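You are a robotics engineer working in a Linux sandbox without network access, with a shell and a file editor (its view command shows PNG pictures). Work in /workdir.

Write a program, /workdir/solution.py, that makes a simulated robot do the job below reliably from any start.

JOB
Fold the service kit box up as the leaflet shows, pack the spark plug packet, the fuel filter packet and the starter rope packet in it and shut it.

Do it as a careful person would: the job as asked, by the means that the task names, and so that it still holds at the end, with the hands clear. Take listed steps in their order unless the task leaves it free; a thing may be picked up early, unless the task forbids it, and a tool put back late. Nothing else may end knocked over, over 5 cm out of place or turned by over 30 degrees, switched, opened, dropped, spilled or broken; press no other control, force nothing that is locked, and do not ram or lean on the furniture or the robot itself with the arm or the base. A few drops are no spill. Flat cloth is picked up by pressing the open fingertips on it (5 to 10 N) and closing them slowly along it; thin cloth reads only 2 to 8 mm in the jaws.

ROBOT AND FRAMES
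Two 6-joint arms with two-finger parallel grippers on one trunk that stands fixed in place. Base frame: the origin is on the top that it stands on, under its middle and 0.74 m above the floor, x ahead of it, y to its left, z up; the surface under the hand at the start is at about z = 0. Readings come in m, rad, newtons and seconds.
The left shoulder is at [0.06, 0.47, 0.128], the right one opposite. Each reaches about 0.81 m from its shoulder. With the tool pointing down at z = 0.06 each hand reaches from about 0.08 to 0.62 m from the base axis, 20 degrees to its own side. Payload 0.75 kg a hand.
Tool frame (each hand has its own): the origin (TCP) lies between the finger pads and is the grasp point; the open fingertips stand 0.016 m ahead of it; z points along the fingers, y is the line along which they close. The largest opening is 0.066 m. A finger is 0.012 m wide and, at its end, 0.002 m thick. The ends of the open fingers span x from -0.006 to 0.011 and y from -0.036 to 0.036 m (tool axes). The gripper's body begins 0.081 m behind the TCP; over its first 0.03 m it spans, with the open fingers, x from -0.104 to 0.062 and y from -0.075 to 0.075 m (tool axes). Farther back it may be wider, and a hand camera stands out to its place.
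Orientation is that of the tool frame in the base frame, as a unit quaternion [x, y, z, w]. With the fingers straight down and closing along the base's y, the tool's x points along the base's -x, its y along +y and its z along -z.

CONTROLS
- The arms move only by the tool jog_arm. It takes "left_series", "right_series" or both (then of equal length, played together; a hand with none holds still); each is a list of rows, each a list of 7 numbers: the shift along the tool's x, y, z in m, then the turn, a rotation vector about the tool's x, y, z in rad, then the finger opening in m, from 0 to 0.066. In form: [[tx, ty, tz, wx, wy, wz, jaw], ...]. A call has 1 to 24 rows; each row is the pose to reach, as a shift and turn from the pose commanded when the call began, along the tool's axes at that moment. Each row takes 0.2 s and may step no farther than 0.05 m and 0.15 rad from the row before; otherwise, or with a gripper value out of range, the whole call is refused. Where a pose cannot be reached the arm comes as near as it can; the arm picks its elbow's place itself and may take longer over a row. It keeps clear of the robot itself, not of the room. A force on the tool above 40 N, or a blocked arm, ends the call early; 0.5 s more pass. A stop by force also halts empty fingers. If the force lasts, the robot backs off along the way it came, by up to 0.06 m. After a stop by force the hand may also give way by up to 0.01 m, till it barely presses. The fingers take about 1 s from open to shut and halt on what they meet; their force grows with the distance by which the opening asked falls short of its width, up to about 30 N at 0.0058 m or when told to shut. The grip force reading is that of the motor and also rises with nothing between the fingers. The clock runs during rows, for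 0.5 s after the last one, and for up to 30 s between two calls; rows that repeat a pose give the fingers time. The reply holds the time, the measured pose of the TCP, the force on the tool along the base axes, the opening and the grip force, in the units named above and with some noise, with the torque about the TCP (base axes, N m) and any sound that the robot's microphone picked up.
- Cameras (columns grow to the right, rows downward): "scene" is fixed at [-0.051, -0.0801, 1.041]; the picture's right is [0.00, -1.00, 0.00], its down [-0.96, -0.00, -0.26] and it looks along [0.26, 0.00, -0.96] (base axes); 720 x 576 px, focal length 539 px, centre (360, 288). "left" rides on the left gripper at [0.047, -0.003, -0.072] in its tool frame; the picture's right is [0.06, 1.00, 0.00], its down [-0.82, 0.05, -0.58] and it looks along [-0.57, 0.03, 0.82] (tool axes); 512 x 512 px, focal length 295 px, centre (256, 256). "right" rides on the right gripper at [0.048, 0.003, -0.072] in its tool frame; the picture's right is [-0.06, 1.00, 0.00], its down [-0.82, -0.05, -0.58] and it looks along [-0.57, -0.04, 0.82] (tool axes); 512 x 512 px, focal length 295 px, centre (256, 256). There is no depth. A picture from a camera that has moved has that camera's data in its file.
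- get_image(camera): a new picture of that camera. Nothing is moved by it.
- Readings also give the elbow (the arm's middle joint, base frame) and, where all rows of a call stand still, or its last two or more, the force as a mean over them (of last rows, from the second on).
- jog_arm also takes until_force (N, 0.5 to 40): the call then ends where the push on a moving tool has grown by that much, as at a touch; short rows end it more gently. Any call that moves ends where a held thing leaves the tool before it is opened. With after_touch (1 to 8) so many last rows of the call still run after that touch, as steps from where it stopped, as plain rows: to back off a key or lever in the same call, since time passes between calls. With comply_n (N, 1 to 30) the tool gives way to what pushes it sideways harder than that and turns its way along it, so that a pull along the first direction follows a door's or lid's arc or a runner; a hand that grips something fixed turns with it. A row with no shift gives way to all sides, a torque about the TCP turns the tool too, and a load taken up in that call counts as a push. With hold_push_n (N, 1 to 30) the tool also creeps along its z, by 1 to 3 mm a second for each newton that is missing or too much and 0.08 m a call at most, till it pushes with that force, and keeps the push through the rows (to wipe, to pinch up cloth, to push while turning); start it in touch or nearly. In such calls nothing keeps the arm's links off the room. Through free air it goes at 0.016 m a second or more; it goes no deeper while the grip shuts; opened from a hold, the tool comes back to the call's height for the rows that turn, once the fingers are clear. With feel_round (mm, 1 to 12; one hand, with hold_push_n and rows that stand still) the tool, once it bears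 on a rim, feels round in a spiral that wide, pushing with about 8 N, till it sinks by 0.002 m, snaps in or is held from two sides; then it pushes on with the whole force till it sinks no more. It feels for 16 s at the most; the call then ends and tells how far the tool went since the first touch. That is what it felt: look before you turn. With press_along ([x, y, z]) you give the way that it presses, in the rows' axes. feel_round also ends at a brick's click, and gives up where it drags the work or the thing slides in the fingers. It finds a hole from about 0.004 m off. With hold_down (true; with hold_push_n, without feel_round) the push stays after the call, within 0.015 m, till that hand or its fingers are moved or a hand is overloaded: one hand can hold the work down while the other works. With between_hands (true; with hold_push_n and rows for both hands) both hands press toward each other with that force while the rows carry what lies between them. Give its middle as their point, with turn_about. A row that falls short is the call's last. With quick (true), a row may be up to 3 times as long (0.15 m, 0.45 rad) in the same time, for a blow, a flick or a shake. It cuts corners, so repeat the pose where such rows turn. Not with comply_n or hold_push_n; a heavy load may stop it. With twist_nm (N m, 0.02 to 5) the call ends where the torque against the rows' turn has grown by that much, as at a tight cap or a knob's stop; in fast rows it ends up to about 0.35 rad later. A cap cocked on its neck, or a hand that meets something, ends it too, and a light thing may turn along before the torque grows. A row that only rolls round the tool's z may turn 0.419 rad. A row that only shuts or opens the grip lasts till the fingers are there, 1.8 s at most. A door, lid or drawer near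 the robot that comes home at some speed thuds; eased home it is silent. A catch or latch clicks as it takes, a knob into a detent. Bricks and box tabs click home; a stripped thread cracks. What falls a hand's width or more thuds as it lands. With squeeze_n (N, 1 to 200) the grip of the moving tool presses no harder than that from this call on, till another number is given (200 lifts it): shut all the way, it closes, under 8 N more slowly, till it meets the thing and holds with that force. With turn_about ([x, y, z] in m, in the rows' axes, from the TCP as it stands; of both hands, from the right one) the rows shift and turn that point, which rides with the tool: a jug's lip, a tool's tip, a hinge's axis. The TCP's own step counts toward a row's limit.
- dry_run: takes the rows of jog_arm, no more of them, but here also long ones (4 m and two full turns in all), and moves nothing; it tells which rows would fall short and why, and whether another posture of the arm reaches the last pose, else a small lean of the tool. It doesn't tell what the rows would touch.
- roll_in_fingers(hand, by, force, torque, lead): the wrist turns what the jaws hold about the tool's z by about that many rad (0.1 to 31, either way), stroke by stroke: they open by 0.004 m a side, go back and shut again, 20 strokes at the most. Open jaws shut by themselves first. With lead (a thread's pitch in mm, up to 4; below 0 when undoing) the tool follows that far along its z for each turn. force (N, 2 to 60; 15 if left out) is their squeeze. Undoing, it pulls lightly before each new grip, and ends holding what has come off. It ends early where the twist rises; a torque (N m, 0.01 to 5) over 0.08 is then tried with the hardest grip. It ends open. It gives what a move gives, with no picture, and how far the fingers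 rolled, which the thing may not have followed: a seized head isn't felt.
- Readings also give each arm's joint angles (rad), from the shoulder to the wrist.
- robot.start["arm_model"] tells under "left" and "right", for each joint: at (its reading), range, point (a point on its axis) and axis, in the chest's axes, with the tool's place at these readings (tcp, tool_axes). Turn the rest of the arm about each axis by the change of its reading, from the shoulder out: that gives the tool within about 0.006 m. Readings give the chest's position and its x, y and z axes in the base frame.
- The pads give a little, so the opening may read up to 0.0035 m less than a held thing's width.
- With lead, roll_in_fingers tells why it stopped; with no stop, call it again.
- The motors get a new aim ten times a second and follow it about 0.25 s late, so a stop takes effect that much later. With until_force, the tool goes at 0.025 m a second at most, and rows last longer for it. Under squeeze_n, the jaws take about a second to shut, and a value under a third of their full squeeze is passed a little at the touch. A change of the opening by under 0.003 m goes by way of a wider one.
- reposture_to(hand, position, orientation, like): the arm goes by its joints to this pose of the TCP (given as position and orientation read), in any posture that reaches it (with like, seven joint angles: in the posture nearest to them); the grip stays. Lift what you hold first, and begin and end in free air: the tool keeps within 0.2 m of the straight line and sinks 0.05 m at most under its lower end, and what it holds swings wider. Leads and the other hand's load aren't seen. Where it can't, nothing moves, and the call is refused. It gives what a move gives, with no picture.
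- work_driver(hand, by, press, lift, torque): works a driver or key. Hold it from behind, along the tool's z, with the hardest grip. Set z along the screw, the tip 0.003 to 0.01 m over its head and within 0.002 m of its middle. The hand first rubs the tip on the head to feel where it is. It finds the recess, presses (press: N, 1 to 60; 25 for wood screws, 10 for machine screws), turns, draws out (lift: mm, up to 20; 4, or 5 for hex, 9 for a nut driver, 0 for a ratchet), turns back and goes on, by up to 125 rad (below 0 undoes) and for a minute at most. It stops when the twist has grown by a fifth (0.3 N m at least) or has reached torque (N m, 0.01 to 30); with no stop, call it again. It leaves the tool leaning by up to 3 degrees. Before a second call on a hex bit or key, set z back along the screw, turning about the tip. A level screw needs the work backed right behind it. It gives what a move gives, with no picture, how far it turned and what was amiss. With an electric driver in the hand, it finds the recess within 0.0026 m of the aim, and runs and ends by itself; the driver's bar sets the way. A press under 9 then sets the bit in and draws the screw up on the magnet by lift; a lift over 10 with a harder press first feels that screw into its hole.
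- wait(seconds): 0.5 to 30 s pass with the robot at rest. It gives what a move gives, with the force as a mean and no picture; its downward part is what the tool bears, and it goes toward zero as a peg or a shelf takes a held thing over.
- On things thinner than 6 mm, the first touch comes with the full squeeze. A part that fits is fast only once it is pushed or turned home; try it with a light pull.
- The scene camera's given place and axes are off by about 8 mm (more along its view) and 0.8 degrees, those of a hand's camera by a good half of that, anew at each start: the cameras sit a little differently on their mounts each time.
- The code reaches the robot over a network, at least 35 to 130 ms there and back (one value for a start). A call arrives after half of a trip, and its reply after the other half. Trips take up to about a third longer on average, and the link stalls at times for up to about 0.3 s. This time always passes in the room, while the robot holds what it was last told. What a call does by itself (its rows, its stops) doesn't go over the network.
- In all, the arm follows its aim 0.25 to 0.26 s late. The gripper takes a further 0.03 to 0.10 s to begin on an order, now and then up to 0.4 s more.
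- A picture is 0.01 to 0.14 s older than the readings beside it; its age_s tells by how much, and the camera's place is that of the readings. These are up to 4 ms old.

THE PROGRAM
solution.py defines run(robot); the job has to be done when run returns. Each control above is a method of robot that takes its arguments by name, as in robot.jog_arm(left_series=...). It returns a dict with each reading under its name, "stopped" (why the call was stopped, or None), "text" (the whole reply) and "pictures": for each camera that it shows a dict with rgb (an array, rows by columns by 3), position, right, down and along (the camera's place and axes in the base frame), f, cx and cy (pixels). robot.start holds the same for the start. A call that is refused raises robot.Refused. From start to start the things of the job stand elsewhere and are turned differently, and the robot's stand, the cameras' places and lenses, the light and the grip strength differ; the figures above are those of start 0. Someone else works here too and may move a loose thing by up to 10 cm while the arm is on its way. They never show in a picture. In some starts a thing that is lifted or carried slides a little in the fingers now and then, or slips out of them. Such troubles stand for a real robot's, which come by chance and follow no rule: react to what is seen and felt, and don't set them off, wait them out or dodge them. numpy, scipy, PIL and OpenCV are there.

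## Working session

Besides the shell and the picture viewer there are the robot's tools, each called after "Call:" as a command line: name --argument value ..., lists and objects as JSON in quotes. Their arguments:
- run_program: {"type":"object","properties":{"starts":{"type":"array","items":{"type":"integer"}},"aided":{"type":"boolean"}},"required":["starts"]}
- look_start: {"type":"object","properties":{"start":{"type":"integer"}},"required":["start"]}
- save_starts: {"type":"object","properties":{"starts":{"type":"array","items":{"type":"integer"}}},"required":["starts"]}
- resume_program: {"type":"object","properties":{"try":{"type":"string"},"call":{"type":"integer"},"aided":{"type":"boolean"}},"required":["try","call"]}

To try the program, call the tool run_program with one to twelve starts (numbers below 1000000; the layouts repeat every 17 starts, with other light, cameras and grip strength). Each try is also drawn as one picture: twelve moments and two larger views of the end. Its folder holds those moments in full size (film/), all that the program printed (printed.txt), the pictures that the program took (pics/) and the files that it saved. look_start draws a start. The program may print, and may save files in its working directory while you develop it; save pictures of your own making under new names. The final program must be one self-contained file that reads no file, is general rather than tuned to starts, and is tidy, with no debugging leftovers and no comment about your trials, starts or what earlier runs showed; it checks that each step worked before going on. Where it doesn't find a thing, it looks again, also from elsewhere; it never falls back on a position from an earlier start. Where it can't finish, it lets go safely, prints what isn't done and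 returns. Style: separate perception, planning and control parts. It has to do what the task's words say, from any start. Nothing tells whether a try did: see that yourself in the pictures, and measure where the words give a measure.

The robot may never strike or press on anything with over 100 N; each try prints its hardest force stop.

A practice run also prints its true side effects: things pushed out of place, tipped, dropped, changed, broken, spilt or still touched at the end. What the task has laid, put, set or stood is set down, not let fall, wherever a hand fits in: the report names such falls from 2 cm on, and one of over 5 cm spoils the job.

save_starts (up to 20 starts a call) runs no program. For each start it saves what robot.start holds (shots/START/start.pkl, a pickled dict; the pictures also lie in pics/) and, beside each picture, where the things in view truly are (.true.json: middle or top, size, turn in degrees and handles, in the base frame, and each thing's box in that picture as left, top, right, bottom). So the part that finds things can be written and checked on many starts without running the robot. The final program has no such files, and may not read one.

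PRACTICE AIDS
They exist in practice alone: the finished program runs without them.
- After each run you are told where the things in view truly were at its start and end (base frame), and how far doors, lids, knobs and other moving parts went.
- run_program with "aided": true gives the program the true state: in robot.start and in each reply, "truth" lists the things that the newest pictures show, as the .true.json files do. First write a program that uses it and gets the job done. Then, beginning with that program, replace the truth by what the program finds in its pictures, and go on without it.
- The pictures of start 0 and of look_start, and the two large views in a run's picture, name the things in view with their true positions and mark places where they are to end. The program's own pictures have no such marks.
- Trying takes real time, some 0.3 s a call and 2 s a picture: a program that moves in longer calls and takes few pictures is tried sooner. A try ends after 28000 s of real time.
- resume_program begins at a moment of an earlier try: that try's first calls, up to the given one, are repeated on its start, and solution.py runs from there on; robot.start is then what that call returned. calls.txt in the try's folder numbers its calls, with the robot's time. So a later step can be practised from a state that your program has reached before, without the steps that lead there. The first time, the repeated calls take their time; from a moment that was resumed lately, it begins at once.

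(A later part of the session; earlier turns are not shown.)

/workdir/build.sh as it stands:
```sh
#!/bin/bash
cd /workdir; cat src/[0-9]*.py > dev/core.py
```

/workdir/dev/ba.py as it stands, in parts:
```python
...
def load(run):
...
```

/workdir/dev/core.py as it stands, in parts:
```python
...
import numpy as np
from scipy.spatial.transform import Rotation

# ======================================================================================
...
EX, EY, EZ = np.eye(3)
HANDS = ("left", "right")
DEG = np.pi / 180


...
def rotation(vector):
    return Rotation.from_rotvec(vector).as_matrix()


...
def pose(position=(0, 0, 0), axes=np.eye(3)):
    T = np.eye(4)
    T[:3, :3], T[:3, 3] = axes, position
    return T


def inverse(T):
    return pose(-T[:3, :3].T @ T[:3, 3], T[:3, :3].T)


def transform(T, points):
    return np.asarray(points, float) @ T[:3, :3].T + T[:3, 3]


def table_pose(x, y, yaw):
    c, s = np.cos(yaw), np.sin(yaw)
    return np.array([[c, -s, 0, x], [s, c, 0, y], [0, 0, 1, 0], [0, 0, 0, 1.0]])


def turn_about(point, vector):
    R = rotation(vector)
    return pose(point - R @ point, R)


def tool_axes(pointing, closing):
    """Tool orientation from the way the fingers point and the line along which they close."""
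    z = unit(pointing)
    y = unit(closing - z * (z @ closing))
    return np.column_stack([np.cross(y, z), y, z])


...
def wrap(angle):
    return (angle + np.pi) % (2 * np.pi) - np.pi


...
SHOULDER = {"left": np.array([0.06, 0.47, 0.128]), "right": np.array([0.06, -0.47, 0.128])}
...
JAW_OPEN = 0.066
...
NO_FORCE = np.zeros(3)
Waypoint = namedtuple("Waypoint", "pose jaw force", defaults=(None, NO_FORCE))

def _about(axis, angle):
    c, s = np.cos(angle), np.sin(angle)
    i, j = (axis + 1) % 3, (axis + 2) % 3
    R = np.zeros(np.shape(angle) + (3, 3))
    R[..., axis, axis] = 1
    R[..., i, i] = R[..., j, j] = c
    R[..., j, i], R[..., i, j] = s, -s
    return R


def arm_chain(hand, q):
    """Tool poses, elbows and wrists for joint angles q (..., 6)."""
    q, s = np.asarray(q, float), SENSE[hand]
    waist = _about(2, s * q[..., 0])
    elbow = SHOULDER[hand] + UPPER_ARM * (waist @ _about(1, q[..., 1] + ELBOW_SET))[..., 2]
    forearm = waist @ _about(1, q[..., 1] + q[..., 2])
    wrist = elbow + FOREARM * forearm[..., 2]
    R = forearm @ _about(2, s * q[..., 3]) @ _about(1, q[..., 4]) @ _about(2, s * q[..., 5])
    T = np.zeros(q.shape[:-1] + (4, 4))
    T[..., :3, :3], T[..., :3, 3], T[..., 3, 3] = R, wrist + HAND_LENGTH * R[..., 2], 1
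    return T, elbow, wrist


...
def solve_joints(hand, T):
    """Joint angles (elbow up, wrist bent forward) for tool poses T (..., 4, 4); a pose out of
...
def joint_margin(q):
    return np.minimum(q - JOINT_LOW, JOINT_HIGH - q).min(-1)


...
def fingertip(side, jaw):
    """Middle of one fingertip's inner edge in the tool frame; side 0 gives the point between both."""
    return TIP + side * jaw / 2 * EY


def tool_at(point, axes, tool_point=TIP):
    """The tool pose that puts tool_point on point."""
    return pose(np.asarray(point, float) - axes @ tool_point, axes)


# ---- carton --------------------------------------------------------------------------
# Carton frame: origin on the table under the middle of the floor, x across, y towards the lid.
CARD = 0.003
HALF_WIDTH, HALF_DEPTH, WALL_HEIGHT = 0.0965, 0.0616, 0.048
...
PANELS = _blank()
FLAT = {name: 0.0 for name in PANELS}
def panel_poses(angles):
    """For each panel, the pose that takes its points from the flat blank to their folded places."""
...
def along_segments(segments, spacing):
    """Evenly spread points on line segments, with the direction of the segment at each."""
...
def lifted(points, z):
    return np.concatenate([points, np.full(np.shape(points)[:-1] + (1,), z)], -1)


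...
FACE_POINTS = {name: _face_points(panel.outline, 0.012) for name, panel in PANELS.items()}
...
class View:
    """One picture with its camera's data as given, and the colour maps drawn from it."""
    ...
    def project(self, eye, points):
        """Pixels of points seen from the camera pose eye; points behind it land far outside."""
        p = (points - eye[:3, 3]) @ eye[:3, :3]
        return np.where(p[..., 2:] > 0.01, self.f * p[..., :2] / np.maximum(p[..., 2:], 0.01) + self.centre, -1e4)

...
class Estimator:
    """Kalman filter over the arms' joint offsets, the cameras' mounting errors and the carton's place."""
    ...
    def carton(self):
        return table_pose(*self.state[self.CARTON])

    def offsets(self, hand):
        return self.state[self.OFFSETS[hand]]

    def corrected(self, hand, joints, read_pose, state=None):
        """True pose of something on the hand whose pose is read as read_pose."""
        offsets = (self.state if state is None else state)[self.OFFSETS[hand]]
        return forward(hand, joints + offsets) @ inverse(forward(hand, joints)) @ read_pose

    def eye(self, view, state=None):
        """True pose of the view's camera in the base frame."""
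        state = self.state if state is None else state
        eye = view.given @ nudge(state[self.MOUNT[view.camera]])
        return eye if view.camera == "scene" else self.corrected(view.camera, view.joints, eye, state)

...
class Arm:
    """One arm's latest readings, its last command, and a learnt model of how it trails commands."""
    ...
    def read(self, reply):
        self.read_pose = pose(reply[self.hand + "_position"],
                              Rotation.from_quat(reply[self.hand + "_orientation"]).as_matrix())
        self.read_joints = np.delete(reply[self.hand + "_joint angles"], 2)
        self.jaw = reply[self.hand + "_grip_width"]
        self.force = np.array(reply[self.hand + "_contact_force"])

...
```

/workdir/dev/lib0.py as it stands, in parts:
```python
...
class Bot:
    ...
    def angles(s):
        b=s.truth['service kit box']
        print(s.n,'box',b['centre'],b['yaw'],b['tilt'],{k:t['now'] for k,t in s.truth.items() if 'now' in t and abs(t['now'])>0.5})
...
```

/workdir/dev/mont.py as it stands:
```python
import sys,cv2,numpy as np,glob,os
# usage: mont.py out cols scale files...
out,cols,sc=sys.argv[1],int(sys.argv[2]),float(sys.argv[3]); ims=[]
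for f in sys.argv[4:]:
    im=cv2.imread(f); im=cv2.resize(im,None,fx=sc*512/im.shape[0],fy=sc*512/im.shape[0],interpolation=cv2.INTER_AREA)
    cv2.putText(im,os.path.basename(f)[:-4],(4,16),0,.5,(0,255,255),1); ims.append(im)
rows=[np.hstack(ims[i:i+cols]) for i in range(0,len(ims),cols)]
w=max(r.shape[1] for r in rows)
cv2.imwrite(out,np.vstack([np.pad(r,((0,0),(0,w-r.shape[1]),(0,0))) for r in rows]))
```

Call:
resume_program --try "006_start4" --call 33 --aided true

```text
start 4: the program crashed; ended at 86 s after 20 calls; force stops 1, the hardest at 44 N; side effects: kit box right side is still touched; kit box right front ear is still touched; picture: runs/023_start4/film.png
truly, at the start (base frame, m): service kit box middle [0.214, -0.144, 0.002], turned -38.0 degrees; spark plug packet middle [0.087, 0.098, 0.01], turned 172.0 degrees; service kit box inside top [0.215, -0.143, 0.003], turned -38.0 degrees; fuel filter packet middle [0.237, 0.162, 0.01], turned 120.0 degrees; starter rope packet middle [0.677, 0.152, 0.009], turned 20.0 degrees; service kit box right back ear middle [0.36, -0.153, 0.002], turned to 0.0 degrees (shut 90.0, open 0.0); service kit box right side middle [0.308, -0.219, 0.002], turned to 0.0 degrees (shut 90.0, open 0.0); box leaflet middle [0.549, -0.132, 0.133], turned -105.0 degrees; service kit box right lid wing middle [0.404, -0.081, 0.002], turned to 0.0 degrees (shut 90.0, open 0.0); service kit box lid flap middle [0.363, 0.044, 0.002], turned to 0.0 degrees (shut 90.0, open 0.0); service kit box right front ear middle [0.253, -0.287, 0.002], turned to -0.0 degrees (shut 90.0, open 0.0); service kit box back wall middle [0.267, -0.077, 0.002], turned to -0.0 degrees (shut 90.0, open 0.0); service kit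 box left lid wing middle [0.232, 0.055, 0.002], turned to 0.0 degrees (shut 90.0, open 0.0); service kit box lid middle [0.316, -0.015, 0.002], turned to -0.0 degrees (shut 90.0, open 0.0); service kit box front wall middle [0.16, -0.211, 0.002], turned to -0.0 degrees (shut 90.0, open 0.0); service kit box wall top middle [0.144, -0.232, 0.002], turned to -0.0 degrees (shut 90.0, open 0.0)
truly, at the end (base frame, m): service kit box middle [0.167, -0.159, 0.002], turned -19.0 degrees; spark plug packet middle [0.087, 0.098, 0.01], turned 172.0 degrees; service kit box inside top [0.167, -0.157, 0.003], turned -19.0 degrees; fuel filter packet middle [0.237, 0.162, 0.01], turned 120.0 degrees; starter rope packet middle [0.677, 0.152, 0.009], turned 20.0 degrees; service kit box right front ear middle [0.252, -0.28, 0.002], turned to -0.0 degrees (shut 90.0, open 0.0); service kit box right side middle [0.28, -0.197, 0.002], turned to 0.0 degrees (shut 90.0, open 0.0); service kit box front wall middle [0.139, -0.24, 0.002], turned to 0.2 degrees (shut 90.0, open 0.0); service kit box wall top middle [0.131, -0.265, 0.002], turned to 0.0 degrees (shut 90.0, open 0.0); service kit box inner wall middle [0.122, -0.29, 0.002], turned to 0.0 degrees (shut 90.0, open 0.0); service kit box right back ear middle [0.307, -0.117, 0.002], turned to 0.0 degrees (shut 90.0, open 0.0); service kit box back wall middle [0.194, -0.078, 0.002], turned to -0.0 degrees (shut 90.0, open 0.0); red spray tip middle [0.18, 0.35, 0.008], turned -83.0 degrees; service kit box left front ear middle [0.025, -0.203, 0.002], turned to 0.1 degrees (shut 90.0, open 0.0); service kit box left side middle [0.053, -0.12, 0.002], turned to 0.0 degrees (shut 90.0, open 0.0); service kit box right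 lid wing middle [0.324, -0.035, 0.002], turned to 0.3 degrees (shut 90.0, open 0.0)
truly, parts that move: service kit box right back ear turns from 90 (shut) to 0 (open) degrees: 0 at the start, -0.1 to 0.1 on the way, 0 at the end; service kit box right side turns from 90 (shut) to 0 (open) degrees: 0 at the start, -0.1 to 0.1 on the way, 0 at the end; service kit box right lid wing turns from 90 (shut) to 0 (open) degrees: 0 at the start, 0 to 0.3 on the way, 0.3 at the end; service kit box lid flap turns from 90 (shut) to 0 (open) degrees: 0 at the start, 0 to 0 on the way, 0 at the end; service kit box right front ear turns from 90 (shut) to 0 (open) degrees: -0 at the start, -0.1 to -0 on the way, -0 at the end; service kit box back wall turns from 90 (shut) to 0 (open) degrees: -0 at the start, -0.1 to 0.1 on the way, -0 at the end; service kit box left lid wing turns from 90 (shut) to 0 (open) degrees: 0 at the start, 0 to 0 on the way, 0 at the end; service kit box lid turns from 90 (shut) to 0 (open) degrees: -0 at the start, -0 to 0.3 on the way, 0 at the end
34  fit=577/0.90 box [0.214, -0.144, 0.002] -38.0 0 
junction margin 0.69 tool says [ 229.6 -221.1] -8.4 tilt [0.2 0.1] from [ 214. -144.  -38.]
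39  box [0.221, -0.196, 0.002] -22.0 0 
ear margin 0.70 tool says [ 219.7 -128.8] -45.7 tilt [-0.2  0.3] from [ 221. -196.  -22.]
45  box [0.216, -0.141, 0.002] -42.0 0 
front ear margin 0.49 tool says [ 162.7 -159. ] -17.6 tilt [-0.1  0. ] from [ 216. -141.  -42.]
51  box [0.167, -0.159, 0.002] -19.0 0 
   [53] stops so far 1, the hardest at 44 N
   [53] stopped in row 9 (right hand) the force on the tool passed its limit at 44 N (the readings are from after the stop); the commanded pose is now the measured one
   [53] STOP stopped in row 9 (right hand): the force on the tool passed its limit at 44 N (the readings are from after the stop); the commanded pose is now the measured one
Traceback (most recent call last):
  File "solution.py", line 9, in run
    drag(d,'right',(105,-60),(105,-114),(0,0),-25*DEG,25,tag='front ear 25')
    ~~~~^^^^^^^^^^^^^^^^^^^^^^^^^^^^^^^^^^^^^^^^^^^^^^^^^^^^^^^^^^^^^^^^^^^^
  File "/workdir/dev/ex.py", line 147, in drag
    S.move(hand,[(Cs[0]@pose(.004*EZ)@T,None),(Cs[0]@T,None,-force*EZ)],.005); t0=S.tool(hand)
    ~~~~~~^^^^^^^^^^^^^^^^^^^^^^^^^^^^^^^^^^^^^^^^^^^^^^^^^^^^^^^^^^^^^^^^^^^
  File "/workdir/dev/core.py", line 675, in move
    self.follow({hand: self.straight(hand, waypoints, step, turn, start)}, free, onward, **options)
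    ~~~~~~~~~~~^^^^^^^^^^^^^^^^^^^^^^^^^^^^^^^^^^^^^^^^^^^^^^^^^^^^^^^^^^^^^^^^^^^^^^^^^^^^^^^^^^^^
  File "/workdir/dev/core.py", line 654, in follow
    self._play(commands, options)
    ~~~~~~~~~~^^^^^^^^^^^^^^^^^^^
  File "/workdir/dev/core.py", line 647, in _play
    raise Trouble("the arm stopped: " + self.reply["stopped"])
core.Trouble: the arm stopped: stopped in row 9 (right hand): the force on the tool passed its limit at 44 N (the readings are from after the stop); the commanded pose is now the measured one
```

```bash
cd /workdir
cat > dev/ov.py <<'E'
import sys,pickle; sys.path.insert(0,'/workdir/dev')
from core import *
def boxes(jaw):
    B=[((-30,30),(-75,75),(-100,-81)),((32,62),(-15,15),(-87,-57)),((-104,-60),(-21,21),(-128,-88)),((-30,30),(-30,30),(-200,-100))]
    segs=[]
    for b in B:
        c=np.array(list(itertools.product(*b)),float)
        segs+=[(c[i],c[j]) for i in range(8) for j in range(i) if (c[i]!=c[j]).sum()==1]
    for s in(-1,1):
        tip=[(-1.5,s*jaw/2,15.5),(8.5,s*jaw/2,15.5),(8.5,s*(jaw/2+2),15.5),(-1.5,s*(jaw/2+2),15.5)]
        d=90; base=[(-1.5-.2*d,s*jaw/2,15.5-d),(8.5+.2*d,s*jaw/2,15.5-d),(8.5+.2*d,s*(jaw/2+2+.36*d),15.5-d),(-1.5-.2*d,s*(jaw/2+2+.36*d),15.5-d)]
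        segs+=list(zip(tip,base))
    return np.array(segs)/1e3
run,n,cam=sys.argv[1],int(sys.argv[2]),sys.argv[3]
v=pickle.load(open('runs/%s/v%03d_%s.pkl'%(run,n,cam),'rb')); V=View.__new__(View); V.__dict__.update(v['v']); E=Estimator(); E.__dict__.update(v['E'])
f=open('runs/%s/log.pkl'%run,'rb'); last=None
while True:
    try: r=pickle.load(f)
    except EOFError: break
    if r[0]<=n and 'left_position' in r[3]: last=r[3]
K=int(sys.argv[5]) if len(sys.argv)>5 else 3
im=cv2.resize(V.rgb[:,:,::-1],None,fx=K,fy=K,interpolation=cv2.INTER_CUBIC); im=(255*(im/255.)**.55).astype(np.uint8); eye=E.eye(V); allp=[]
for h in HANDS:
    if h==cam: continue
    a=Arm(h); a.read(last); T=E.corrected(h,a.read_joints,a.read_pose)
    for s in boxes(a.jaw*1e3):
        p=(V.project(eye,transform(T,s))+.5)*K
        if p.min()>-3000: cv2.line(im,tuple(p[0].astype(int)),tuple(p[1].astype(int)),(0,255,0),1); allp+=list(p)
p=np.array(allp); lo=np.maximum(p.min(0)-120,0).astype(int); hi=(p.max(0)+120).astype(int)
cv2.imwrite(sys.argv[4],im[lo[1]:hi[1],lo[0]:hi[0]])
E
python3 dev/ov.py 021_start4 78 scene v/a.png 3; ls runs/019_start4/v*.pkl runs/007_start4/v*.pkl runs/006_start4/v*.pkl | tr '\n' ' '
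```

```text
runs/006_start4/v001_scene.pkl runs/006_start4/v005_right.pkl runs/006_start4/v007_right.pkl runs/006_start4/v009_right.pkl runs/006_start4/v020_left.pkl runs/006_start4/v022_left.pkl runs/006_start4/v024_left.pkl runs/007_start4/v035_left.pkl runs/007_start4/v039_right.pkl runs/007_start4/v041_right.pkl runs/007_start4/v043_right.pkl runs/007_start4/v045_right.pkl runs/007_start4/v047_right.pkl runs/007_start4/v049_right.pkl runs/007_start4/v051_right.pkl runs/007_start4/v053_right.pkl runs/019_start4/v044_right.pkl runs/019_start4/v046_right.pkl runs/019_start4/v049_right.pkl runs/019_start4/v051_right.pkl runs/019_start4/v053_right.pkl runs/019_start4/v055_right.pkl runs/019_start4/v057_right.pkl runs/019_start4/v059_right.pkl runs/019_start4/v060_scene.pkl 
```

View /workdir/v/a.png

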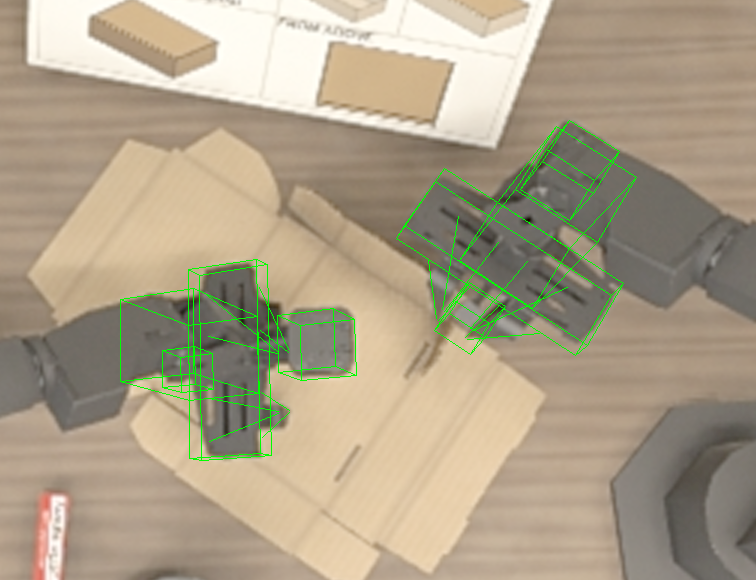

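```bash
cd /workdir && python3 dev/mont.py v/m.png 4 0.7 runs/019_start4/c0{44,51,55,59}_right.png runs/021_start4/c0{62,69,73,80}_right.png
```

```text
(no output)
```

View /workdir/v/m.png

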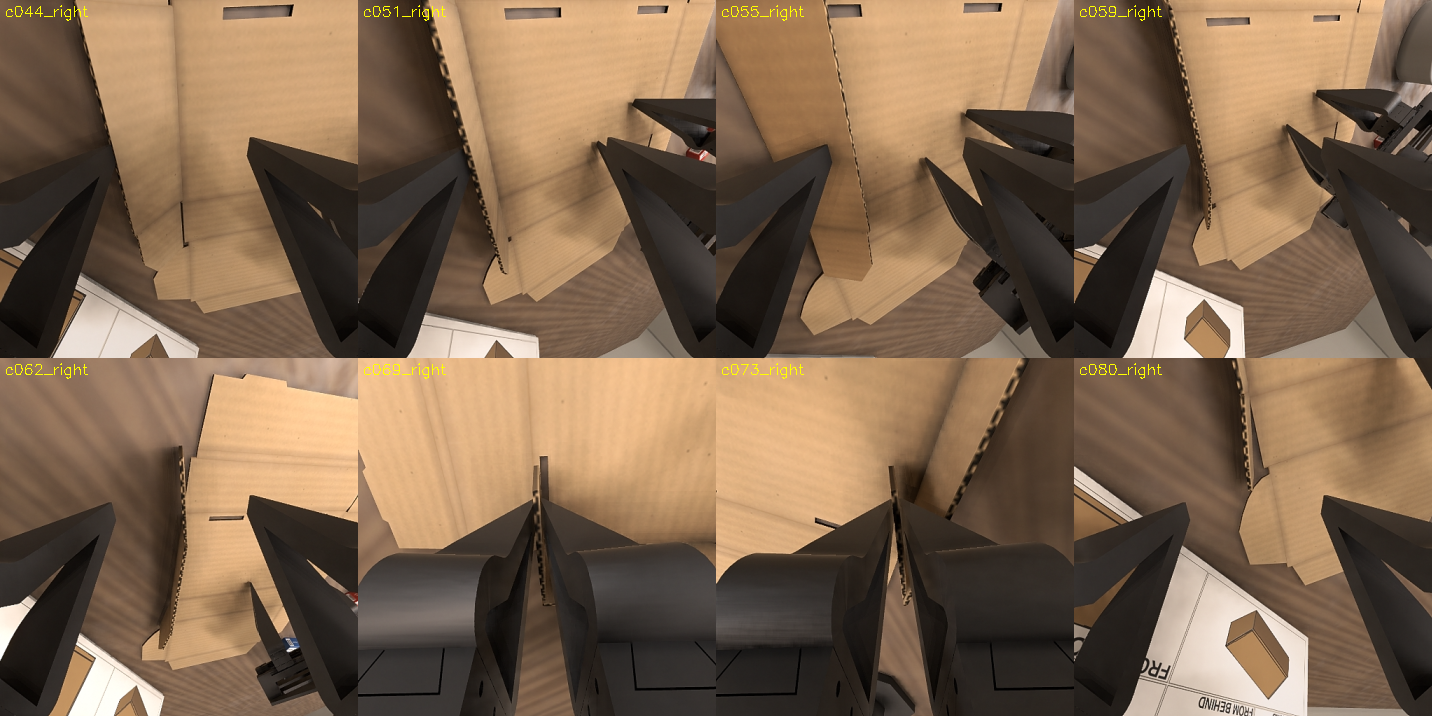

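```bash
cd /workdir && python3 - <<'E'
import re
s=open('src/10_geometry.py').read()
s=s.replace("from scipy.spatial.transform import Rotation\n","from scipy.sparse import csgraph, csr_matrix\nfrom scipy.spatial.distance import cdist\nfrom scipy.spatial.transform import Rotation\n")
s=s.replace('''def table_pose(x, y, yaw):
    c, s = np.cos(yaw), np.sin(yaw)
    return np.array([[c, -s, 0, x], [s, c, 0, y], [0, 0, 1, 0], [0, 0, 0, 1.0]])
''','''def table_pose(x, y, yaw):
    T = np.zeros(np.shape(yaw) + (4, 4))
    T[..., :3, :3], T[..., 0, 3], T[..., 1, 3], T[..., 3, 3] = _about(2, yaw), x, y, 1
    return T


def table_place(T):
    return np.array([T[0, 3], T[1, 3], np.arctan2(T[1, 0], T[0, 0])])


def raised(T, height):
    return pose(height * EZ) @ T
''')
about=s[s.index('def _about'):s.index('def arm_chain')]
s=s.replace(about,'')
s=s.replace('def table_pose',about+'def table_pose')
s=s.replace('''HANDS = ("left", "right")
''','''HANDS = ("left", "right")
OTHER = {"left": "right", "right": "left"}
''')
s=s.replace('''# ---- carton ---''','''# Balls that enclose the robot: x, y, z in the tool frame and radius, in mm.
_FINGER = np.array([(3.5, 2, 10, 5.5), (3.5, 3.5, 0, 8), (3.5, 6, -15, 11), (3.5, 9, -34, 15), (3.5, 13, -55, 19),
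                    (0, 21, -72, 20)])
_PALM = np.array([(0, y, -93, 29) for y in (-50, -25, 0, 25, 50)]
                 + [(47, 0, -72, 22), (-82, 0, -108, 31), (-48, 0, -112, 28), (0, 0, -130, 36), (0, 0, -168, 36), (0, 0, -200, 40)])
GRIPPER_BALLS = np.vstack([np.stack([_FINGER, _FINGER * [1, -1, 1, 1]], 1).reshape(-1, 4), _PALM]) / 1000
JAW_TRAVEL = np.outer([0.5, -0.5] * len(_FINGER) + [0] * len(_PALM), EY)
ABOVE_TIPS, ABOVE_FINGERS = slice(4, None), slice(2 * len(_FINGER), None)


def balls_of(centres, radius):
    return np.concatenate([centres, np.broadcast_to(radius, np.shape(centres)[:-1])[..., None]], -1)


def gripper_balls(T, jaw):
    local = GRIPPER_BALLS[:, :3] + np.asarray(jaw, float)[..., None, None] * JAW_TRAVEL
    return balls_of(local @ np.swapaxes(T[..., :3, :3], -1, -2) + T[..., None, :3, 3], GRIPPER_BALLS[:, 3])


def arm_balls(hand, q, jaw):
    T, elbow, wrist = arm_chain(hand, q)
    links = [wrist + t * (elbow - wrist) for t in (0.17, 0.34, 0.5, 0.67, 0.84, 1)]
    links += [elbow + t * (SHOULDER[hand] - elbow) for t in (0.2, 0.4)]
    return np.concatenate([gripper_balls(T, jaw), balls_of(np.stack(links, -2), 0.045)], -2)


def gap_between(balls, others):
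    """Least gap between each group of balls (..., n, 4) and the others (m, 4)."""
    others = np.reshape(others, (-1, 4))
    if not len(others):
        return np.ones(balls.shape[:-2])
    parts = np.array_split(balls.reshape(-1, 4), 1 + balls.size * len(others) // 4000000)
    gaps = np.concatenate([(cdist(part[:, :3], others[:, :3]) - others[:, 3]).min(1) - part[:, 3] for part in parts])
    return gaps.reshape(balls.shape[:-1]).min(-1)


# ---- carton ---''')
s=s.rstrip()+'''
RIM_POINTS = {name: np.vstack([panel.outline, along_segments(zip(panel.outline, np.roll(panel.outline, -1, 0)), 0.012)[0]])
              for name, panel in PANELS.items()}


def carton_balls(angles, names=PANELS, table=np.eye(4)):
    """Small balls all over those parts of the named panels that stand above the table."""
    poses = panel_poses(angles)
    points = np.vstack([np.zeros((0, 3))] + [transform(poses[name], lifted(np.vstack([RIM_POINTS[name], FACE_POINTS[name]]), CARD / 2))
                                             for name in names])
    return balls_of(transform(table, points[points[:, 2] > 2 * CARD]), CARD / 2)


def carton_rim(angles):
    poses = panel_poses(angles)
    return np.vstack([transform(poses[name], lifted(RIM_POINTS[name], CARD / 2)) for name in PANELS])


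# A crease is a spring that keeps part of any fold beyond its elastic range.
CREASE_STIFFNESS, CREASE_RANGE, CREASE_SET = 2.9, 14.5 * DEG, 0.585      # stiffness in N m per rad and m of crease


def rest_after(fold):
    return max(0.0, CREASE_SET * (fold - CREASE_RANGE))


def crease_moment(name, angle, rest):
    panel = PANELS[name]
    length = np.ptp(panel.outline @ np.cross(panel.outward, EZ)[:2])
    return CREASE_STIFFNESS * length * (angle - max(rest, rest_after(angle)))


# ---- other things --------------------------------------------------------------------

PACKETS = {"starter rope": (0.056, 0.046, 0.018), "fuel filter": (0.046, 0.030, 0.020), "spark plug": (0.075, 0.022, 0.020)}
LEAFLET = (0.420, 0.193, 0.265)      # a board that leans back along its own y
'''
open('src/10_geometry.py','w').write(s)
E
cat > src/30_strokes.py <<'E'
# ======================================================================================
# Planning: strokes, the tool paths that fold the carton (all in the carton's frame)
# ======================================================================================

Stroke = namedtuple("Stroke", "legs cost")       # legs: {name: waypoints}, in the order of play
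# hold_points: where the other hand may press meanwhile; shapes: the fold angles on the way, last the angles at rest
Step = namedtuple("Step", "kind panel strokes hold_points shapes touched")

TILTS = ((0, 0), (18, 0.1), (-18, 0.1), (33, 0.25), (-33, 0.25))      # sideways tilt of the tool in degrees, and its cost
FRONT = ("front wall", "wall top", "inner wall")
SIDES = {"left": -1, "right": 1}


def placed(T, waypoints):
    return [Waypoint(T @ point.pose, point.jaw, T[:3, :3] @ point.force) for point in waypoints]


def leaning(inward, lean, roll, tilt):
    """Tool axes that close along inward, lean back from it and tilt to the side; roll says which finger is inside."""
    return tool_axes(rotation(inward * tilt) @ (inward * np.sin(lean) - EZ * np.cos(lean)), roll * inward)


def tip_drop(axes):
    """How far the lowest corner of a fingertip lies under the middle of its inner edge."""
    return 0.005 * abs(axes[2, 0]) + 0.002 * abs(axes[2, 1])


def front_angles(wall, rolled):
    return dict(zip(FRONT, np.array([wall, rolled / 2, rolled / 2]) * DEG))


def at_rest(angles, folds):
    return {**angles, **{name: max(angles[name], rest_after(fold)) for name, fold in folds.items()}}


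def folding_force(angles, folds, point):
    """The force at point that holds the creases at these folds."""
    poses, levers, moments = panel_poses({**angles, **folds}), [], []
    for name, fold in folds.items():
        panel, T = PANELS[name], poses[name]
        levers.append(np.cross(T[:3, :3] @ np.cross(panel.outward, EZ), point - transform(T, panel.hinge)))
        moments.append(crease_moment(name, fold, angles[name]))
    return np.linalg.lstsq(np.array(levers), np.array(moments), rcond=0.25)[0]


def lift_stroke(hinge, out, length, end, roll, tilt):
    """Lift a panel off the table: the outer fingertip pushes on its edge and takes it up by friction."""
    axes, push, down, bite = leaning(-out, 10 * DEG, roll, tilt), 13, 4, 0.003

    def at(radial, height, force=NO_FORCE):
        point = hinge * [1, 1, 0] + radial * out + (height + tip_drop(axes)) * EZ
        return Waypoint(tool_at(point, axes, fingertip(-roll, JAW_OPEN)), JAW_OPEN, force)

    arc = np.r_[np.array([0, 1, 2, 3.5, 5, 7]) * DEG, np.arange(9 * DEG, end, 0.0019 / length)]
    return {"hover": [at(length + 0.012, 0.035)],
            "reach": [at(length + 0.007, 0.003)],
            "bite": [at(length + 0.004, -0.0005, -down * EZ), at(length - 0.001, -0.0005, -down * (EZ + out)),
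                     at(length - bite, -0.0005, -push * out - down * EZ)],
            "rise": [at((length - bite) * np.cos(a), (length - bite) * np.sin(a), -push * (out * np.cos(a) + EZ * np.sin(a)))
                     for a in arc],
            "leave": [at((length + 0.012) * np.cos(end) + 0.006, (length + 0.008) * np.sin(end)), at(length + 0.012, 0.05)]}


def fold_stroke(angles, name, edge, schedule, lean, roll, tilt):
    """Fold a lifted panel through the schedule of folds, with the outer finger behind the point edge."""
    out, depth = PANELS[name].outward, 0.011
    axes = leaning(-out, lean, roll, tilt)

    def tip(folds):
        T = panel_poses({**angles, **folds})[name]
        overhang = max(0.0, np.pi / 2 - lean - sum(folds.values()))
        point = transform(T, edge - depth * (out * np.cos(overhang) + EZ * np.sin(overhang)))
        return np.r_[point[:2], max(point[2], 0.003)]

    def at(point, jaw, force=NO_FORCE):
        return Waypoint(tool_at(point + (tip_drop(axes) - 0.001) * EZ, axes, fingertip(-roll, jaw)), jaw, force)

    first, last = tip({part: angles[part] for part in schedule[0]}), tip(schedule[-1])
    fold = [at(tip(folds), np.interp(sum(folds.values()), [50 * DEG, 100 * DEG], [JAW_OPEN, 0.03]),
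               folding_force(angles, folds, tip(folds))) for folds in schedule]
    back = [at(tip(folds), 0.03) for folds in schedule[::-2] if sum(folds.values()) > 95 * DEG]
    clear = np.r_[first[:2], max(last[2] + 0.03, 0.075)]
    return {"hover": [at(first + 0.02 * out + 0.045 * EZ, JAW_OPEN)],
            "reach": [at(first + 0.016 * out + 0.004 * EZ, JAW_OPEN), at(first + 0.004 * out, JAW_OPEN)],
            "fold": fold,
            "leave": back + [at(clear, 0.04), at(clear + 0.01 * out + 0.02 * EZ, JAW_OPEN)]}


def ear_stroke(angles, name, roll, tilt):
    """Pinch an ear from above, turn it about its crease well past square, and let it spring back."""
    ear, side = PANELS[name], PANELS[name].parent
    up = PANELS[side].outward
    grasp = ear.hinge * [0, 1, 1] + up * (HALF_WIDTH + 0.027) + 0.044 * ear.outward

    def at(side_angle, ear_angle, jaw, back=0.0):
        T = panel_poses({**angles, side: side_angle, name: ear_angle})[name]
        axes = tool_axes(rotation(EZ * tilt) @ -up, roll * EZ)
        return Waypoint(T @ tool_at(grasp + back * up, axes), jaw)

    start, stand, end = angles[name], angles[side], 165 * DEG
    return {"hover": [at(stand, start, JAW_OPEN, 0.05)],
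            "reach": [at(stand, start, 0.04)],
            "fold": [at(np.interp(k, [0, 4], [stand, max(stand, 82 * DEG)]), e, 0.0)
                     for k, e in enumerate(np.linspace(start, end, 14))],
            "back": [at(stand, e, 0.0) for e in np.linspace(end, 95 * DEG, 6)[1:]],
            "leave": [at(stand, 90 * DEG, 0.025), at(stand, 90 * DEG, 0.025, 0.05)]}


def roll_stroke(angles, x, roll, tilt):
    """Roll the inner wall over with the inner fingertip while the outer one backs the front wall, and pinch it home."""
    contact, backing = np.array([x, -0.1156 - 0.032, -0.001]), -HALF_DEPTH - CARD / 2

    def at(wall, rolled, lean, back=NO_FORCE, squeeze=0.0, loaded=True):
        folds = front_angles(wall, rolled)
        point = transform(panel_poses({**angles, **folds})["inner wall"], contact) + back
        jaw = (0.039 if wall < 90 else point[1] - backing) / np.cos(lean * DEG)
        force = folding_force(angles, folds, point) if wall < 90 else np.array([0, np.interp(rolled, [95, 140], [4, 0]), -9])
        return Waypoint(tool_at(point, leaning(EY, lean * DEG, roll, tilt), fingertip(roll, jaw + 0.002)),
                        max(jaw - squeeze, 0), force * loaded)

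    wall, rolled = angles["front wall"] / DEG, (angles["wall top"] + angles["inner wall"]) / DEG
    rising = [(wall + t * (88 - wall), rolled + t * (max(rolled, 85) - rolled)) for t in np.linspace(0, 1, 6)]
    home = at(90, 180, 0, loaded=False)
    return {"hover": [at(wall, rolled, 35, np.array([0, -0.02, 0.03]), loaded=False)._replace(jaw=JAW_OPEN)],
            "reach": [at(wall, rolled, 35, -0.008 * EY, loaded=False)],
            "fold": [at(*state, 35) for state in rising] + [at(90, 97, 32), at(90, 115, 20, squeeze=0.001)],
            "roll": [at(90, r, lean, squeeze=0.002) for r, lean in ((125, 13), (135, 8), (145, 4), (155, 0), (165, 0), (180, 0))],
            "leave": [home._replace(jaw=0.03), Waypoint(raised(home.pose, 0.065), 0.03)]}


def _points(xs, ys):
    return np.array(list(itertools.product(xs, ys))) / 1000


def _family(name):
    return {name} | {child for child, panel in PANELS.items() if panel.parent == name}


def _flap_site(name):
    """Hinge point, length, places along the edge to work at, and hold points for a panel that starts on the table."""
    if name == "inner wall":
        return np.array([0, -0.112, 0]), 0.0488, (0, -0.022, 0.022), _points((-45, 0, 45), (-15, 10))
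    hinge, s = PANELS[name].hinge, PANELS[name].outward[0]
    if name == "flap":
        return hinge, 0.0402, (0, -0.045, 0.045), _points((-50, 0, 50), (150,))
    if name.endswith("wing"):
        return hinge + 0.015 * EY, 0.0395, (0,), _points((0, -35 * s), (140, 180))
    return hinge, 0.0474, (0, -0.03, 0.03), _points((-10 * s, -40 * s), (-30, 0, 30))


def lift_step(angles, name):
    (hinge, length, places, holds), out = _flap_site(name), PANELS[name].outward
    end = (65 if name == "inner wall" else 48) * DEG
    folds = front_angles(0, end / DEG) if name == "inner wall" else {name: end}
    strokes = [Stroke(lift_stroke(hinge + along * np.cross(out, EZ), out, length, end, roll, tilt * DEG), cost + abs(along))
               for along in places for roll in (1, -1) for tilt, cost in TILTS]
    return Step("lift", name, strokes, holds, [angles, {**angles, **folds}, at_rest(angles, folds)], _family(name) | set(folds))


def fold_step(angles, name):
    (hinge, length, places, holds), out = _flap_site(name), PANELS[name].outward
    if name == "inner wall":
        wall, rolled = angles["front wall"] / DEG, (angles["wall top"] + angles["inner wall"]) / DEG
        schedule = [front_angles(max(wall, a), max(rolled, b)) for a, b in
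                    ((0, 0), (8, 30), (18, 36), (28, 41), (38, 45), (48, 49), (58, 54), (68, 61), (77, 70), (85, 82), (89, 98))]
    else:
        end = 139 if name.endswith("side") else 170
        schedule = [{name: a} for a in np.linspace(angles[name], end * DEG, 13)]
    edge = hinge * [1, 1, 0] + length * out
    strokes = [Stroke(fold_stroke(angles, name, edge + along * np.cross(out, EZ), schedule, lean * DEG, roll, tilt * DEG),
                      cost + abs(along) + (lean - 32) / 200)
               for along in places for lean in (32, 45) for roll in (1, -1) for tilt, cost in TILTS[:3]]
    shapes = [{**angles, **folds} for folds in schedule[::-3]] + [at_rest(angles, schedule[-1])]
    return Step("fold", name, strokes, holds, shapes, _family(name) | set(schedule[0]))


def ear_step(angles, name):
    s, side = PANELS[PANELS[name].parent].outward[0], PANELS[name].parent
    holds = np.vstack([_points((-10 * s, -45 * s), (-30, 0, 30)), _points((-50, 0, 50), (-135, -88, 88, 140, 190))])
    strokes = [Stroke(ear_stroke(angles, name, roll, tilt * DEG), cost) for roll in (1, -1) for tilt, cost in TILTS]
    shapes = [{**angles, name: a * DEG} for a in (0, 50, 90, 130, 165, 86)]
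    return Step("ear", name, strokes, holds, shapes, {name, side})


def roll_step(angles, name):
    strokes = [Stroke(roll_stroke(angles, x, roll, tilt * DEG), cost + abs(x))
               for x in (0, -0.025, 0.025) for roll in (1, -1) for tilt, cost in TILTS]
    shapes = [angles] + [{**angles, **front_angles(90, rolled)} for rolled in (60, 90, 130)]
    shapes.append({**angles, **front_angles(90, 180), **{part: 88 * DEG for part in PANELS if part.endswith(("side", "front ear"))}})
    return Step("roll", name, strokes, _points((-50, -20, 20, 50), (10, 25)), shapes,
                set(FRONT) | {"left front ear", "right front ear"})


E
cat > src/40_planner.py <<'E'
# ======================================================================================
# Planning: who does a stroke from where, and how the arms and the carton get there
# ======================================================================================


class Room:
    """What stands on the table besides the carton."""

    # upright cylinders (x, y, radius, height): the camera mast, and each arm's column and foot plate
    MAST = [(0, 0, 0.048, 0.04), (-0.005, 0, 0.033, 1.0)]
    BASES = [(0.06, y, r, h) for y in (-0.47, 0.47) for r, h in ((0.075, 0.17), (0.115, 0.025))]

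    def __init__(self):
        self.leaflet, self.trinkets, self.packets = None, [], {}

    def packet_balls(self, names):
        balls = [np.zeros((0, 4))]
        for name in names:
            length, width, height = PACKETS[name]
            grid = itertools.product(*[np.linspace(-1, 1, int(side / 0.012) + 1) * (side / 2 - 0.008) for side in (length, width)])
            balls.append(balls_of(transform(table_pose(*self.packets[name]), lifted(np.array(list(grid)), height / 2)), 0.0115))
        return np.vstack(balls)

    def clearance(self, balls, bases=True):
        """Least gap between each group of balls (..., n, 4) and all that must stay untouched."""
        x, y, z, radius = np.moveaxis(balls, -1, 0)
        gaps = np.ones(x.shape)
        for cx, cy, r, height in self.MAST + self.BASES * bases + [(*place, 0.025, 0.025) for place in self.trinkets]:
            gaps = np.minimum(gaps, np.maximum(np.hypot(x - cx, y - cy) - r, z - height))
        (width, depth, height), local = LEAFLET, transform(inverse(table_pose(*self.leaflet)), balls[..., :3])
        face = np.maximum((z * depth - (local[..., 1] + depth / 2) * height) / np.hypot(depth, height),
                          np.maximum(z - height, local[..., 1] - depth / 2 - 0.03))
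        end = np.abs(local[..., 0]) - width / 2
        gaps = np.minimum(gaps, np.where((face > 0) & (end > 0), np.hypot(face, end), np.maximum(face, end)))
        return (gaps - radius).min(-1)


def key_poses(waypoints):
    """A few poses and jaw openings that stand for the whole path."""
    keys = [waypoints[0]]
    for point, following in zip(waypoints[1:], waypoints[2:] + waypoints[-1:]):
        move = following.pose - keys[-1].pose
        if point is following or np.linalg.norm(move[:3, 3]) > 0.028 or np.abs(move[:3, :3]).max() > 0.4:
            keys.append(point)
    return np.array([key.pose for key in keys]), np.array([key.jaw for key in keys])


def hold_poses(points):
    """Ways to press the shut fingertips on each of the points, and their costs."""
    poses, costs = [], []
    for lean, bearings in ((0, 1), (22, 8), (38, 12), (52, 12)):
        for bearing, roll in itertools.product(np.arange(bearings) * 2 * np.pi / bearings, np.arange(4) * np.pi / 2):
            axes = rotation(bearing * EZ) @ rotation((180 + lean) * DEG * EY) @ rotation(roll * EZ)
            poses += [tool_at([*point, CARD + tip_drop(axes)], axes) for point in points]
            costs += [lean / 400] * len(points)
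    return np.array(poses), np.array(costs)


Stance = namedtuple("Stance", "score hand stroke hold")
HOVER = 0.04


class Choices:
    """A step's strokes and holds, rated as far as that does not depend on where the carton lies.
    Ratings are 1 with all the wanted margins and 0 where something touches or a joint is at its limit."""

    def __init__(self, step):
        self.step = step
        card = np.vstack([carton_balls(shape) for shape in step.shapes])
        card = card[np.unique(np.round(card[:, :3] / 0.006), axis=0, return_index=True)[1]]
        bystanders = carton_balls(step.shapes[0], set(PANELS) - step.touched)
        self.keys = [key_poses(sum(stroke.legs.values(), [])) for stroke in step.strokes]
        swept = [gripper_balls(*keys) for keys in self.keys]
        self.stroke_costs = np.array([stroke.cost for stroke in step.strokes])
        self.stroke_ratings = np.array([min(self._off_table(balls).min(), gap_between(balls[:, ABOVE_FINGERS], card).min(),
                                            gap_between(balls[:, ABOVE_TIPS], bystanders).min() + 0.004) for balls in swept]) / 0.008
        if len(step.hold_points):
            holds, costs = hold_poses(step.hold_points)
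            balls = gripper_balls(holds, np.zeros(len(holds)))
            ratings = np.minimum(self._off_table(balls), gap_between(balls, card)) / 0.008
            keep = ratings > 0.3
            self.holds, self.hold_costs, self.hold_ratings = holds[keep], costs[keep], ratings[keep]
            self.pair_ratings = np.array([gap_between(balls[keep], path) for path in swept]) / 0.015

    @staticmethod
    def _off_table(balls):
        return (balls[..., ABOVE_FINGERS, 2] - balls[..., ABOVE_FINGERS, 3]).min(-1) - CARD


class Planner:
    PARKED = {hand: tool_at([0.25, 0.47 * s, 0.19], tool_axes(-EZ, EY)) for hand, s in (("left", 1), ("right", -1))}
    GRID = np.arange(0.06, 0.421, 0.02), np.arange(-0.32, 0.141, 0.02), np.arange(-180, 180, 10) * DEG

    def __init__(self, room, estimator):
        self.room, self.estimator = room, estimator
        self.places = np.stack(np.meshgrid(*self.GRID, indexing="ij"), -1).reshape(-1, 3)

    def reach(self, hand, poses, jaws):
        """Rating of each path of tool poses (..., n, 4, 4) by joint limits and by the room."""
        q = solve_joints(hand, poses)
        ratings = joint_margin(q - self.estimator.offsets(hand)).min(-1) / 0.2
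        if q.shape[-2] > 1:
            ratings[np.abs(np.diff(q, axis=-2)).max((-1, -2)) > 2.5] = -1
        good = ratings > 0
        if good.any():
            balls = arm_balls(hand, q[good], np.broadcast_to(jaws, q.shape[:-1])[good])
            ratings[good] = np.minimum(ratings[good], self.room.clearance(balls).min(-1) / 0.02)
        return np.minimum(ratings, 1)

    def _scores(self, choices, cartons, hand):
        """Scores by carton pose, stroke and hold, with this hand doing the stroke."""
        strokes = np.stack([self.reach(hand, cartons[:, None] @ poses, jaws) if rating > 0 else -np.ones(len(cartons))
                            for (poses, jaws), rating in zip(choices.keys, choices.stroke_ratings)], 1)
        strokes = np.minimum(strokes, choices.stroke_ratings)
        if not len(choices.step.hold_points):
            return (strokes - choices.stroke_costs)[..., None]
        holds, useful = -np.ones((len(cartons), len(choices.holds))), strokes.max(1) > 0
        holds[useful] = self.reach(OTHER[hand], (cartons[useful, None] @ choices.holds)[:, :, None], 0.0)
        ratings = np.minimum(np.minimum(strokes[:, :, None], choices.pair_ratings), np.minimum(holds, choices.hold_ratings)[:, None])
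        return ratings - choices.stroke_costs[:, None] - choices.hold_costs

    def survey(self, choices, places):
        """The best score of a step at each of these places of the carton, before the arms are checked against each other."""
        parts = np.array_split(table_pose(*places.T), 1 + len(places) // 25)
        return np.concatenate([np.max([self._scores(choices, part, hand).max((1, 2)) for hand in HANDS], 0) for part in parts])

    def stance(self, choices, carton, held=None):
        """The best hand, stroke and hold for a step; held is the hand and hold already in place, which is liked."""
        best = Stance(-1, None, None, None)
        for hand in HANDS:
            scores = self._scores(choices, carton[None], hand)[0]
            if not len(choices.step.hold_points):
                best = max(best, Stance(scores.max(), hand, choices.step.strokes[scores.argmax()], None), key=lambda s: s.score)
                continue
            if held and held[0] == OTHER[hand]:
                scores[:, np.abs(choices.holds - held[1]).max((1, 2)) < 1e-6] += 0.1
            for index in np.argsort(-scores, axis=None)[:200]:
                i, j = np.unravel_index(index, scores.shape)
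                if scores[i, j] <= max(best.score, 0):
                    break
                poses, jaws = choices.keys[i]
                gap = gap_between(arm_balls(hand, solve_joints(hand, carton @ poses), jaws),
                                  arm_balls(OTHER[hand], solve_joints(OTHER[hand], carton @ choices.holds[j]), 0.0)).min()
                score = min(scores[i, j], gap / 0.015)
                if score > best.score:
                    best = Stance(score, hand, choices.step.strokes[i], choices.holds[j])
        return best

    # ---- sliding the carton ----

    def carton_clearance(self, angles, places):
        """Gap between the carton and the room at each place; flat card may lie under an arm's foot plate."""
        rim = carton_rim(angles)
        rim = rim[np.unique(np.round(rim / [0.03, 0.03, 1]), axis=0, return_index=True)[1]]
        standing, gaps = rim[:, 2] > 2 * CARD, []
        for part in np.array_split(table_pose(*places.T), 1 + len(places) // 1000):
            balls = balls_of(rim @ np.swapaxes(part[:, :3, :3], 1, 2) + part[:, None, :3, 3], 0.006)
            gap = self.room.clearance(balls, bases=False)
            gaps.append(np.minimum(gap, self.room.clearance(balls[:, standing])) if standing.any() else gap)
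        return np.concatenate(gaps)

    @staticmethod
    def effort(move):
        return np.linalg.norm(move * [1, 1, 0.2], axis=-1)

    def slides(self, angles, start):
        """Cost of sliding the carton from start to each of self.places, their clearances, and each one's predecessor."""
        shape, gaps = tuple(len(axis) for axis in self.GRID), self.carton_clearance(angles, self.places)
        toll = 1 + np.clip((0.03 - gaps) / 0.015, 0, None) ** 2 + 300 * (gaps < -0.008)
        index, spacing = np.arange(len(gaps)).reshape(shape), np.array([axis[1] - axis[0] for axis in self.GRID])
        padded, links = np.pad(np.pad(index, [(0, 0), (0, 0), (1, 1)], "wrap"), [(1, 1), (1, 1), (0, 0)], constant_values=-1), []
        for move in itertools.product((-1, 0, 1), repeat=3):
            neighbour = padded[tuple(slice(1 + d, 1 + d + n) for d, n in zip(move, shape))]
            a, b = index[neighbour >= 0], neighbour[neighbour >= 0]
            links.append((self.effort(spacing * move) * (toll[a] + toll[b]) / 2, a, b))
        away = self.effort(self._moves(start, self.places))
        near = np.argsort(away)[:10]
        links.append(((away[near] + 1e-4) * toll[near], np.full(len(near), len(gaps)), near))
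        costs, a, b = (np.concatenate(part) for part in zip(*links))
        costs, before = csgraph.dijkstra(csr_matrix((costs, (a, b)), (len(gaps) + 1,) * 2), indices=len(gaps), return_predecessors=True)
        return costs[:-1], gaps, before[:-1]

    @staticmethod
    def _moves(start, places):
        moves = places - start
        moves[..., 2] = wrap(moves[..., 2])
        return moves

    def route(self, angles, start, goal):
        """Places in small steps along which the carton slides from start to the place numbered goal."""
        before, chain = self.slides(angles, start)[2], [goal]
        while before[chain[-1]] < len(before):
            chain.append(before[chain[-1]])
        chain = np.vstack([start, self.places[chain[::-1]]])
        chain[:, 2] = np.unwrap(chain[:, 2])
        gaps, route, i = self.carton_clearance(angles, chain), [chain[:1]], 0
        while i < len(chain) - 1:
            for j in range(len(chain) - 1, i, -1):
                line = np.linspace(chain[i], chain[j], 2 + int(self.effort(chain[j] - chain[i]) / 0.012))[1:]
                if j == i + 1 or self.carton_clearance(angles, line).min() > min(gaps[i:j + 1].min() - 0.002, 0.025):
                    break
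            route.append(line)
            i = j
        return np.vstack(route)


E
./build.sh && cat > dev/t_plan.py <<'E'
import sys,json,time; sys.path.insert(0,'/workdir/dev')
from core import *
np.set_printoptions(precision=2,suppress=True,linewidth=200)
def truth(n):
    T={}
    for c in('left','right','scene'):
        for t in json.load(open('/workdir/shots/%d/pics/000_%s.true.json'%(n,c)))['things']: T[t['name']]=t
    return T
pl=lambda t:np.array([*t['centre'][:2],t['yaw']*DEG])
def room_of(n):
    T=truth(n); R=Room(); R.leaflet=pl(T['box leaflet']); R.trinkets=[t['centre'][:2] for k,t in T.items() if 'spray' in k]
    R.packets={k:pl(T[k+' packet']) for k in PACKETS if k+' packet' in T}
    return R,pl(T['service kit box'])
if __name__=='__main__':
    ang=dict(FLAT); steps=[]
    for mk,name in [(f,s+' side') for s in SIDES for f in(lift_step,fold_step)]+[(ear_step,s+e) for s in SIDES for e in(' front ear',' back ear')]+[(f,'inner wall') for f in(lift_step,fold_step,roll_step)]+[(f,n) for n in('left wing','right wing','flap') for f in(lift_step,fold_step)]:
        t=time.time(); st=mk(ang,name); t1=time.time(); ch=Choices(st); ang=st.shapes[-1]; steps.append(ch)
        print(st.kind,name,'%.1f %.1f'%(t1-t,time.time()-t1),'strokes ok',(ch.stroke_ratings>.6).sum(),'/',len(st.strokes),'keys',len(ch.keys[0][0]),'holds',len(ch.holds),'pairs>1',(ch.pair_ratings>1).any(0).sum())
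    import pickle; pickle.dump(steps,open('/tmp/steps.pkl','wb'))
E
python3 dev/t_plan.py
```

```text
lift left side 0.0 0.3 strokes ok 25 / 30 keys 5 holds 492 pairs>1 422
fold left side 1.0 0.4 strokes ok 36 / 36 keys 7 holds 430 pairs>1 398
lift right side 0.0 0.3 strokes ok 25 / 30 keys 5 holds 407 pairs>1 337
fold right side 1.1 0.4 strokes ok 36 / 36 keys 7 holds 345 pairs>1 313
ear left front ear 0.2 0.7 strokes ok 9 / 10 keys 14 holds 1356 pairs>1 967
ear left back ear 0.2 0.7 strokes ok 9 / 10 keys 14 holds 1319 pairs>1 875
ear right front ear 0.2 0.7 strokes ok 9 / 10 keys 14 holds 1190 pairs>1 843
ear right back ear 0.2 0.6 strokes ok 9 / 10 keys 14 holds 1151 pairs>1 749
lift inner wall 0.0 0.2 strokes ok 24 / 30 keys 6 holds 252 pairs>1 181
fold inner wall 1.0 0.3 strokes ok 36 / 36 keys 13 holds 66 pairs>1 33
roll inner wall 0.6 0.3 strokes ok 6 / 30 keys 9 holds 108 pairs>1 74
lift left wing 0.0 0.1 strokes ok 9 / 10 keys 5 holds 296 pairs>1 180
fold left wing 0.4 0.1 strokes ok 12 / 12 keys 7 holds 277 pairs>1 201
lift right wing 0.0 0.1 strokes ok 9 / 10 keys 5 holds 272 pairs>1 156
fold right wing 0.4 0.1 strokes ok 12 / 12 keys 7 holds 253 pairs>1 177
lift flap 0.0 0.1 strokes ok 28 / 30 keys 5 holds 153 pairs>1 118
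fold flap 1.1 0.2 strokes ok 36 / 36 keys 7 holds 143 pairs>1 117
```

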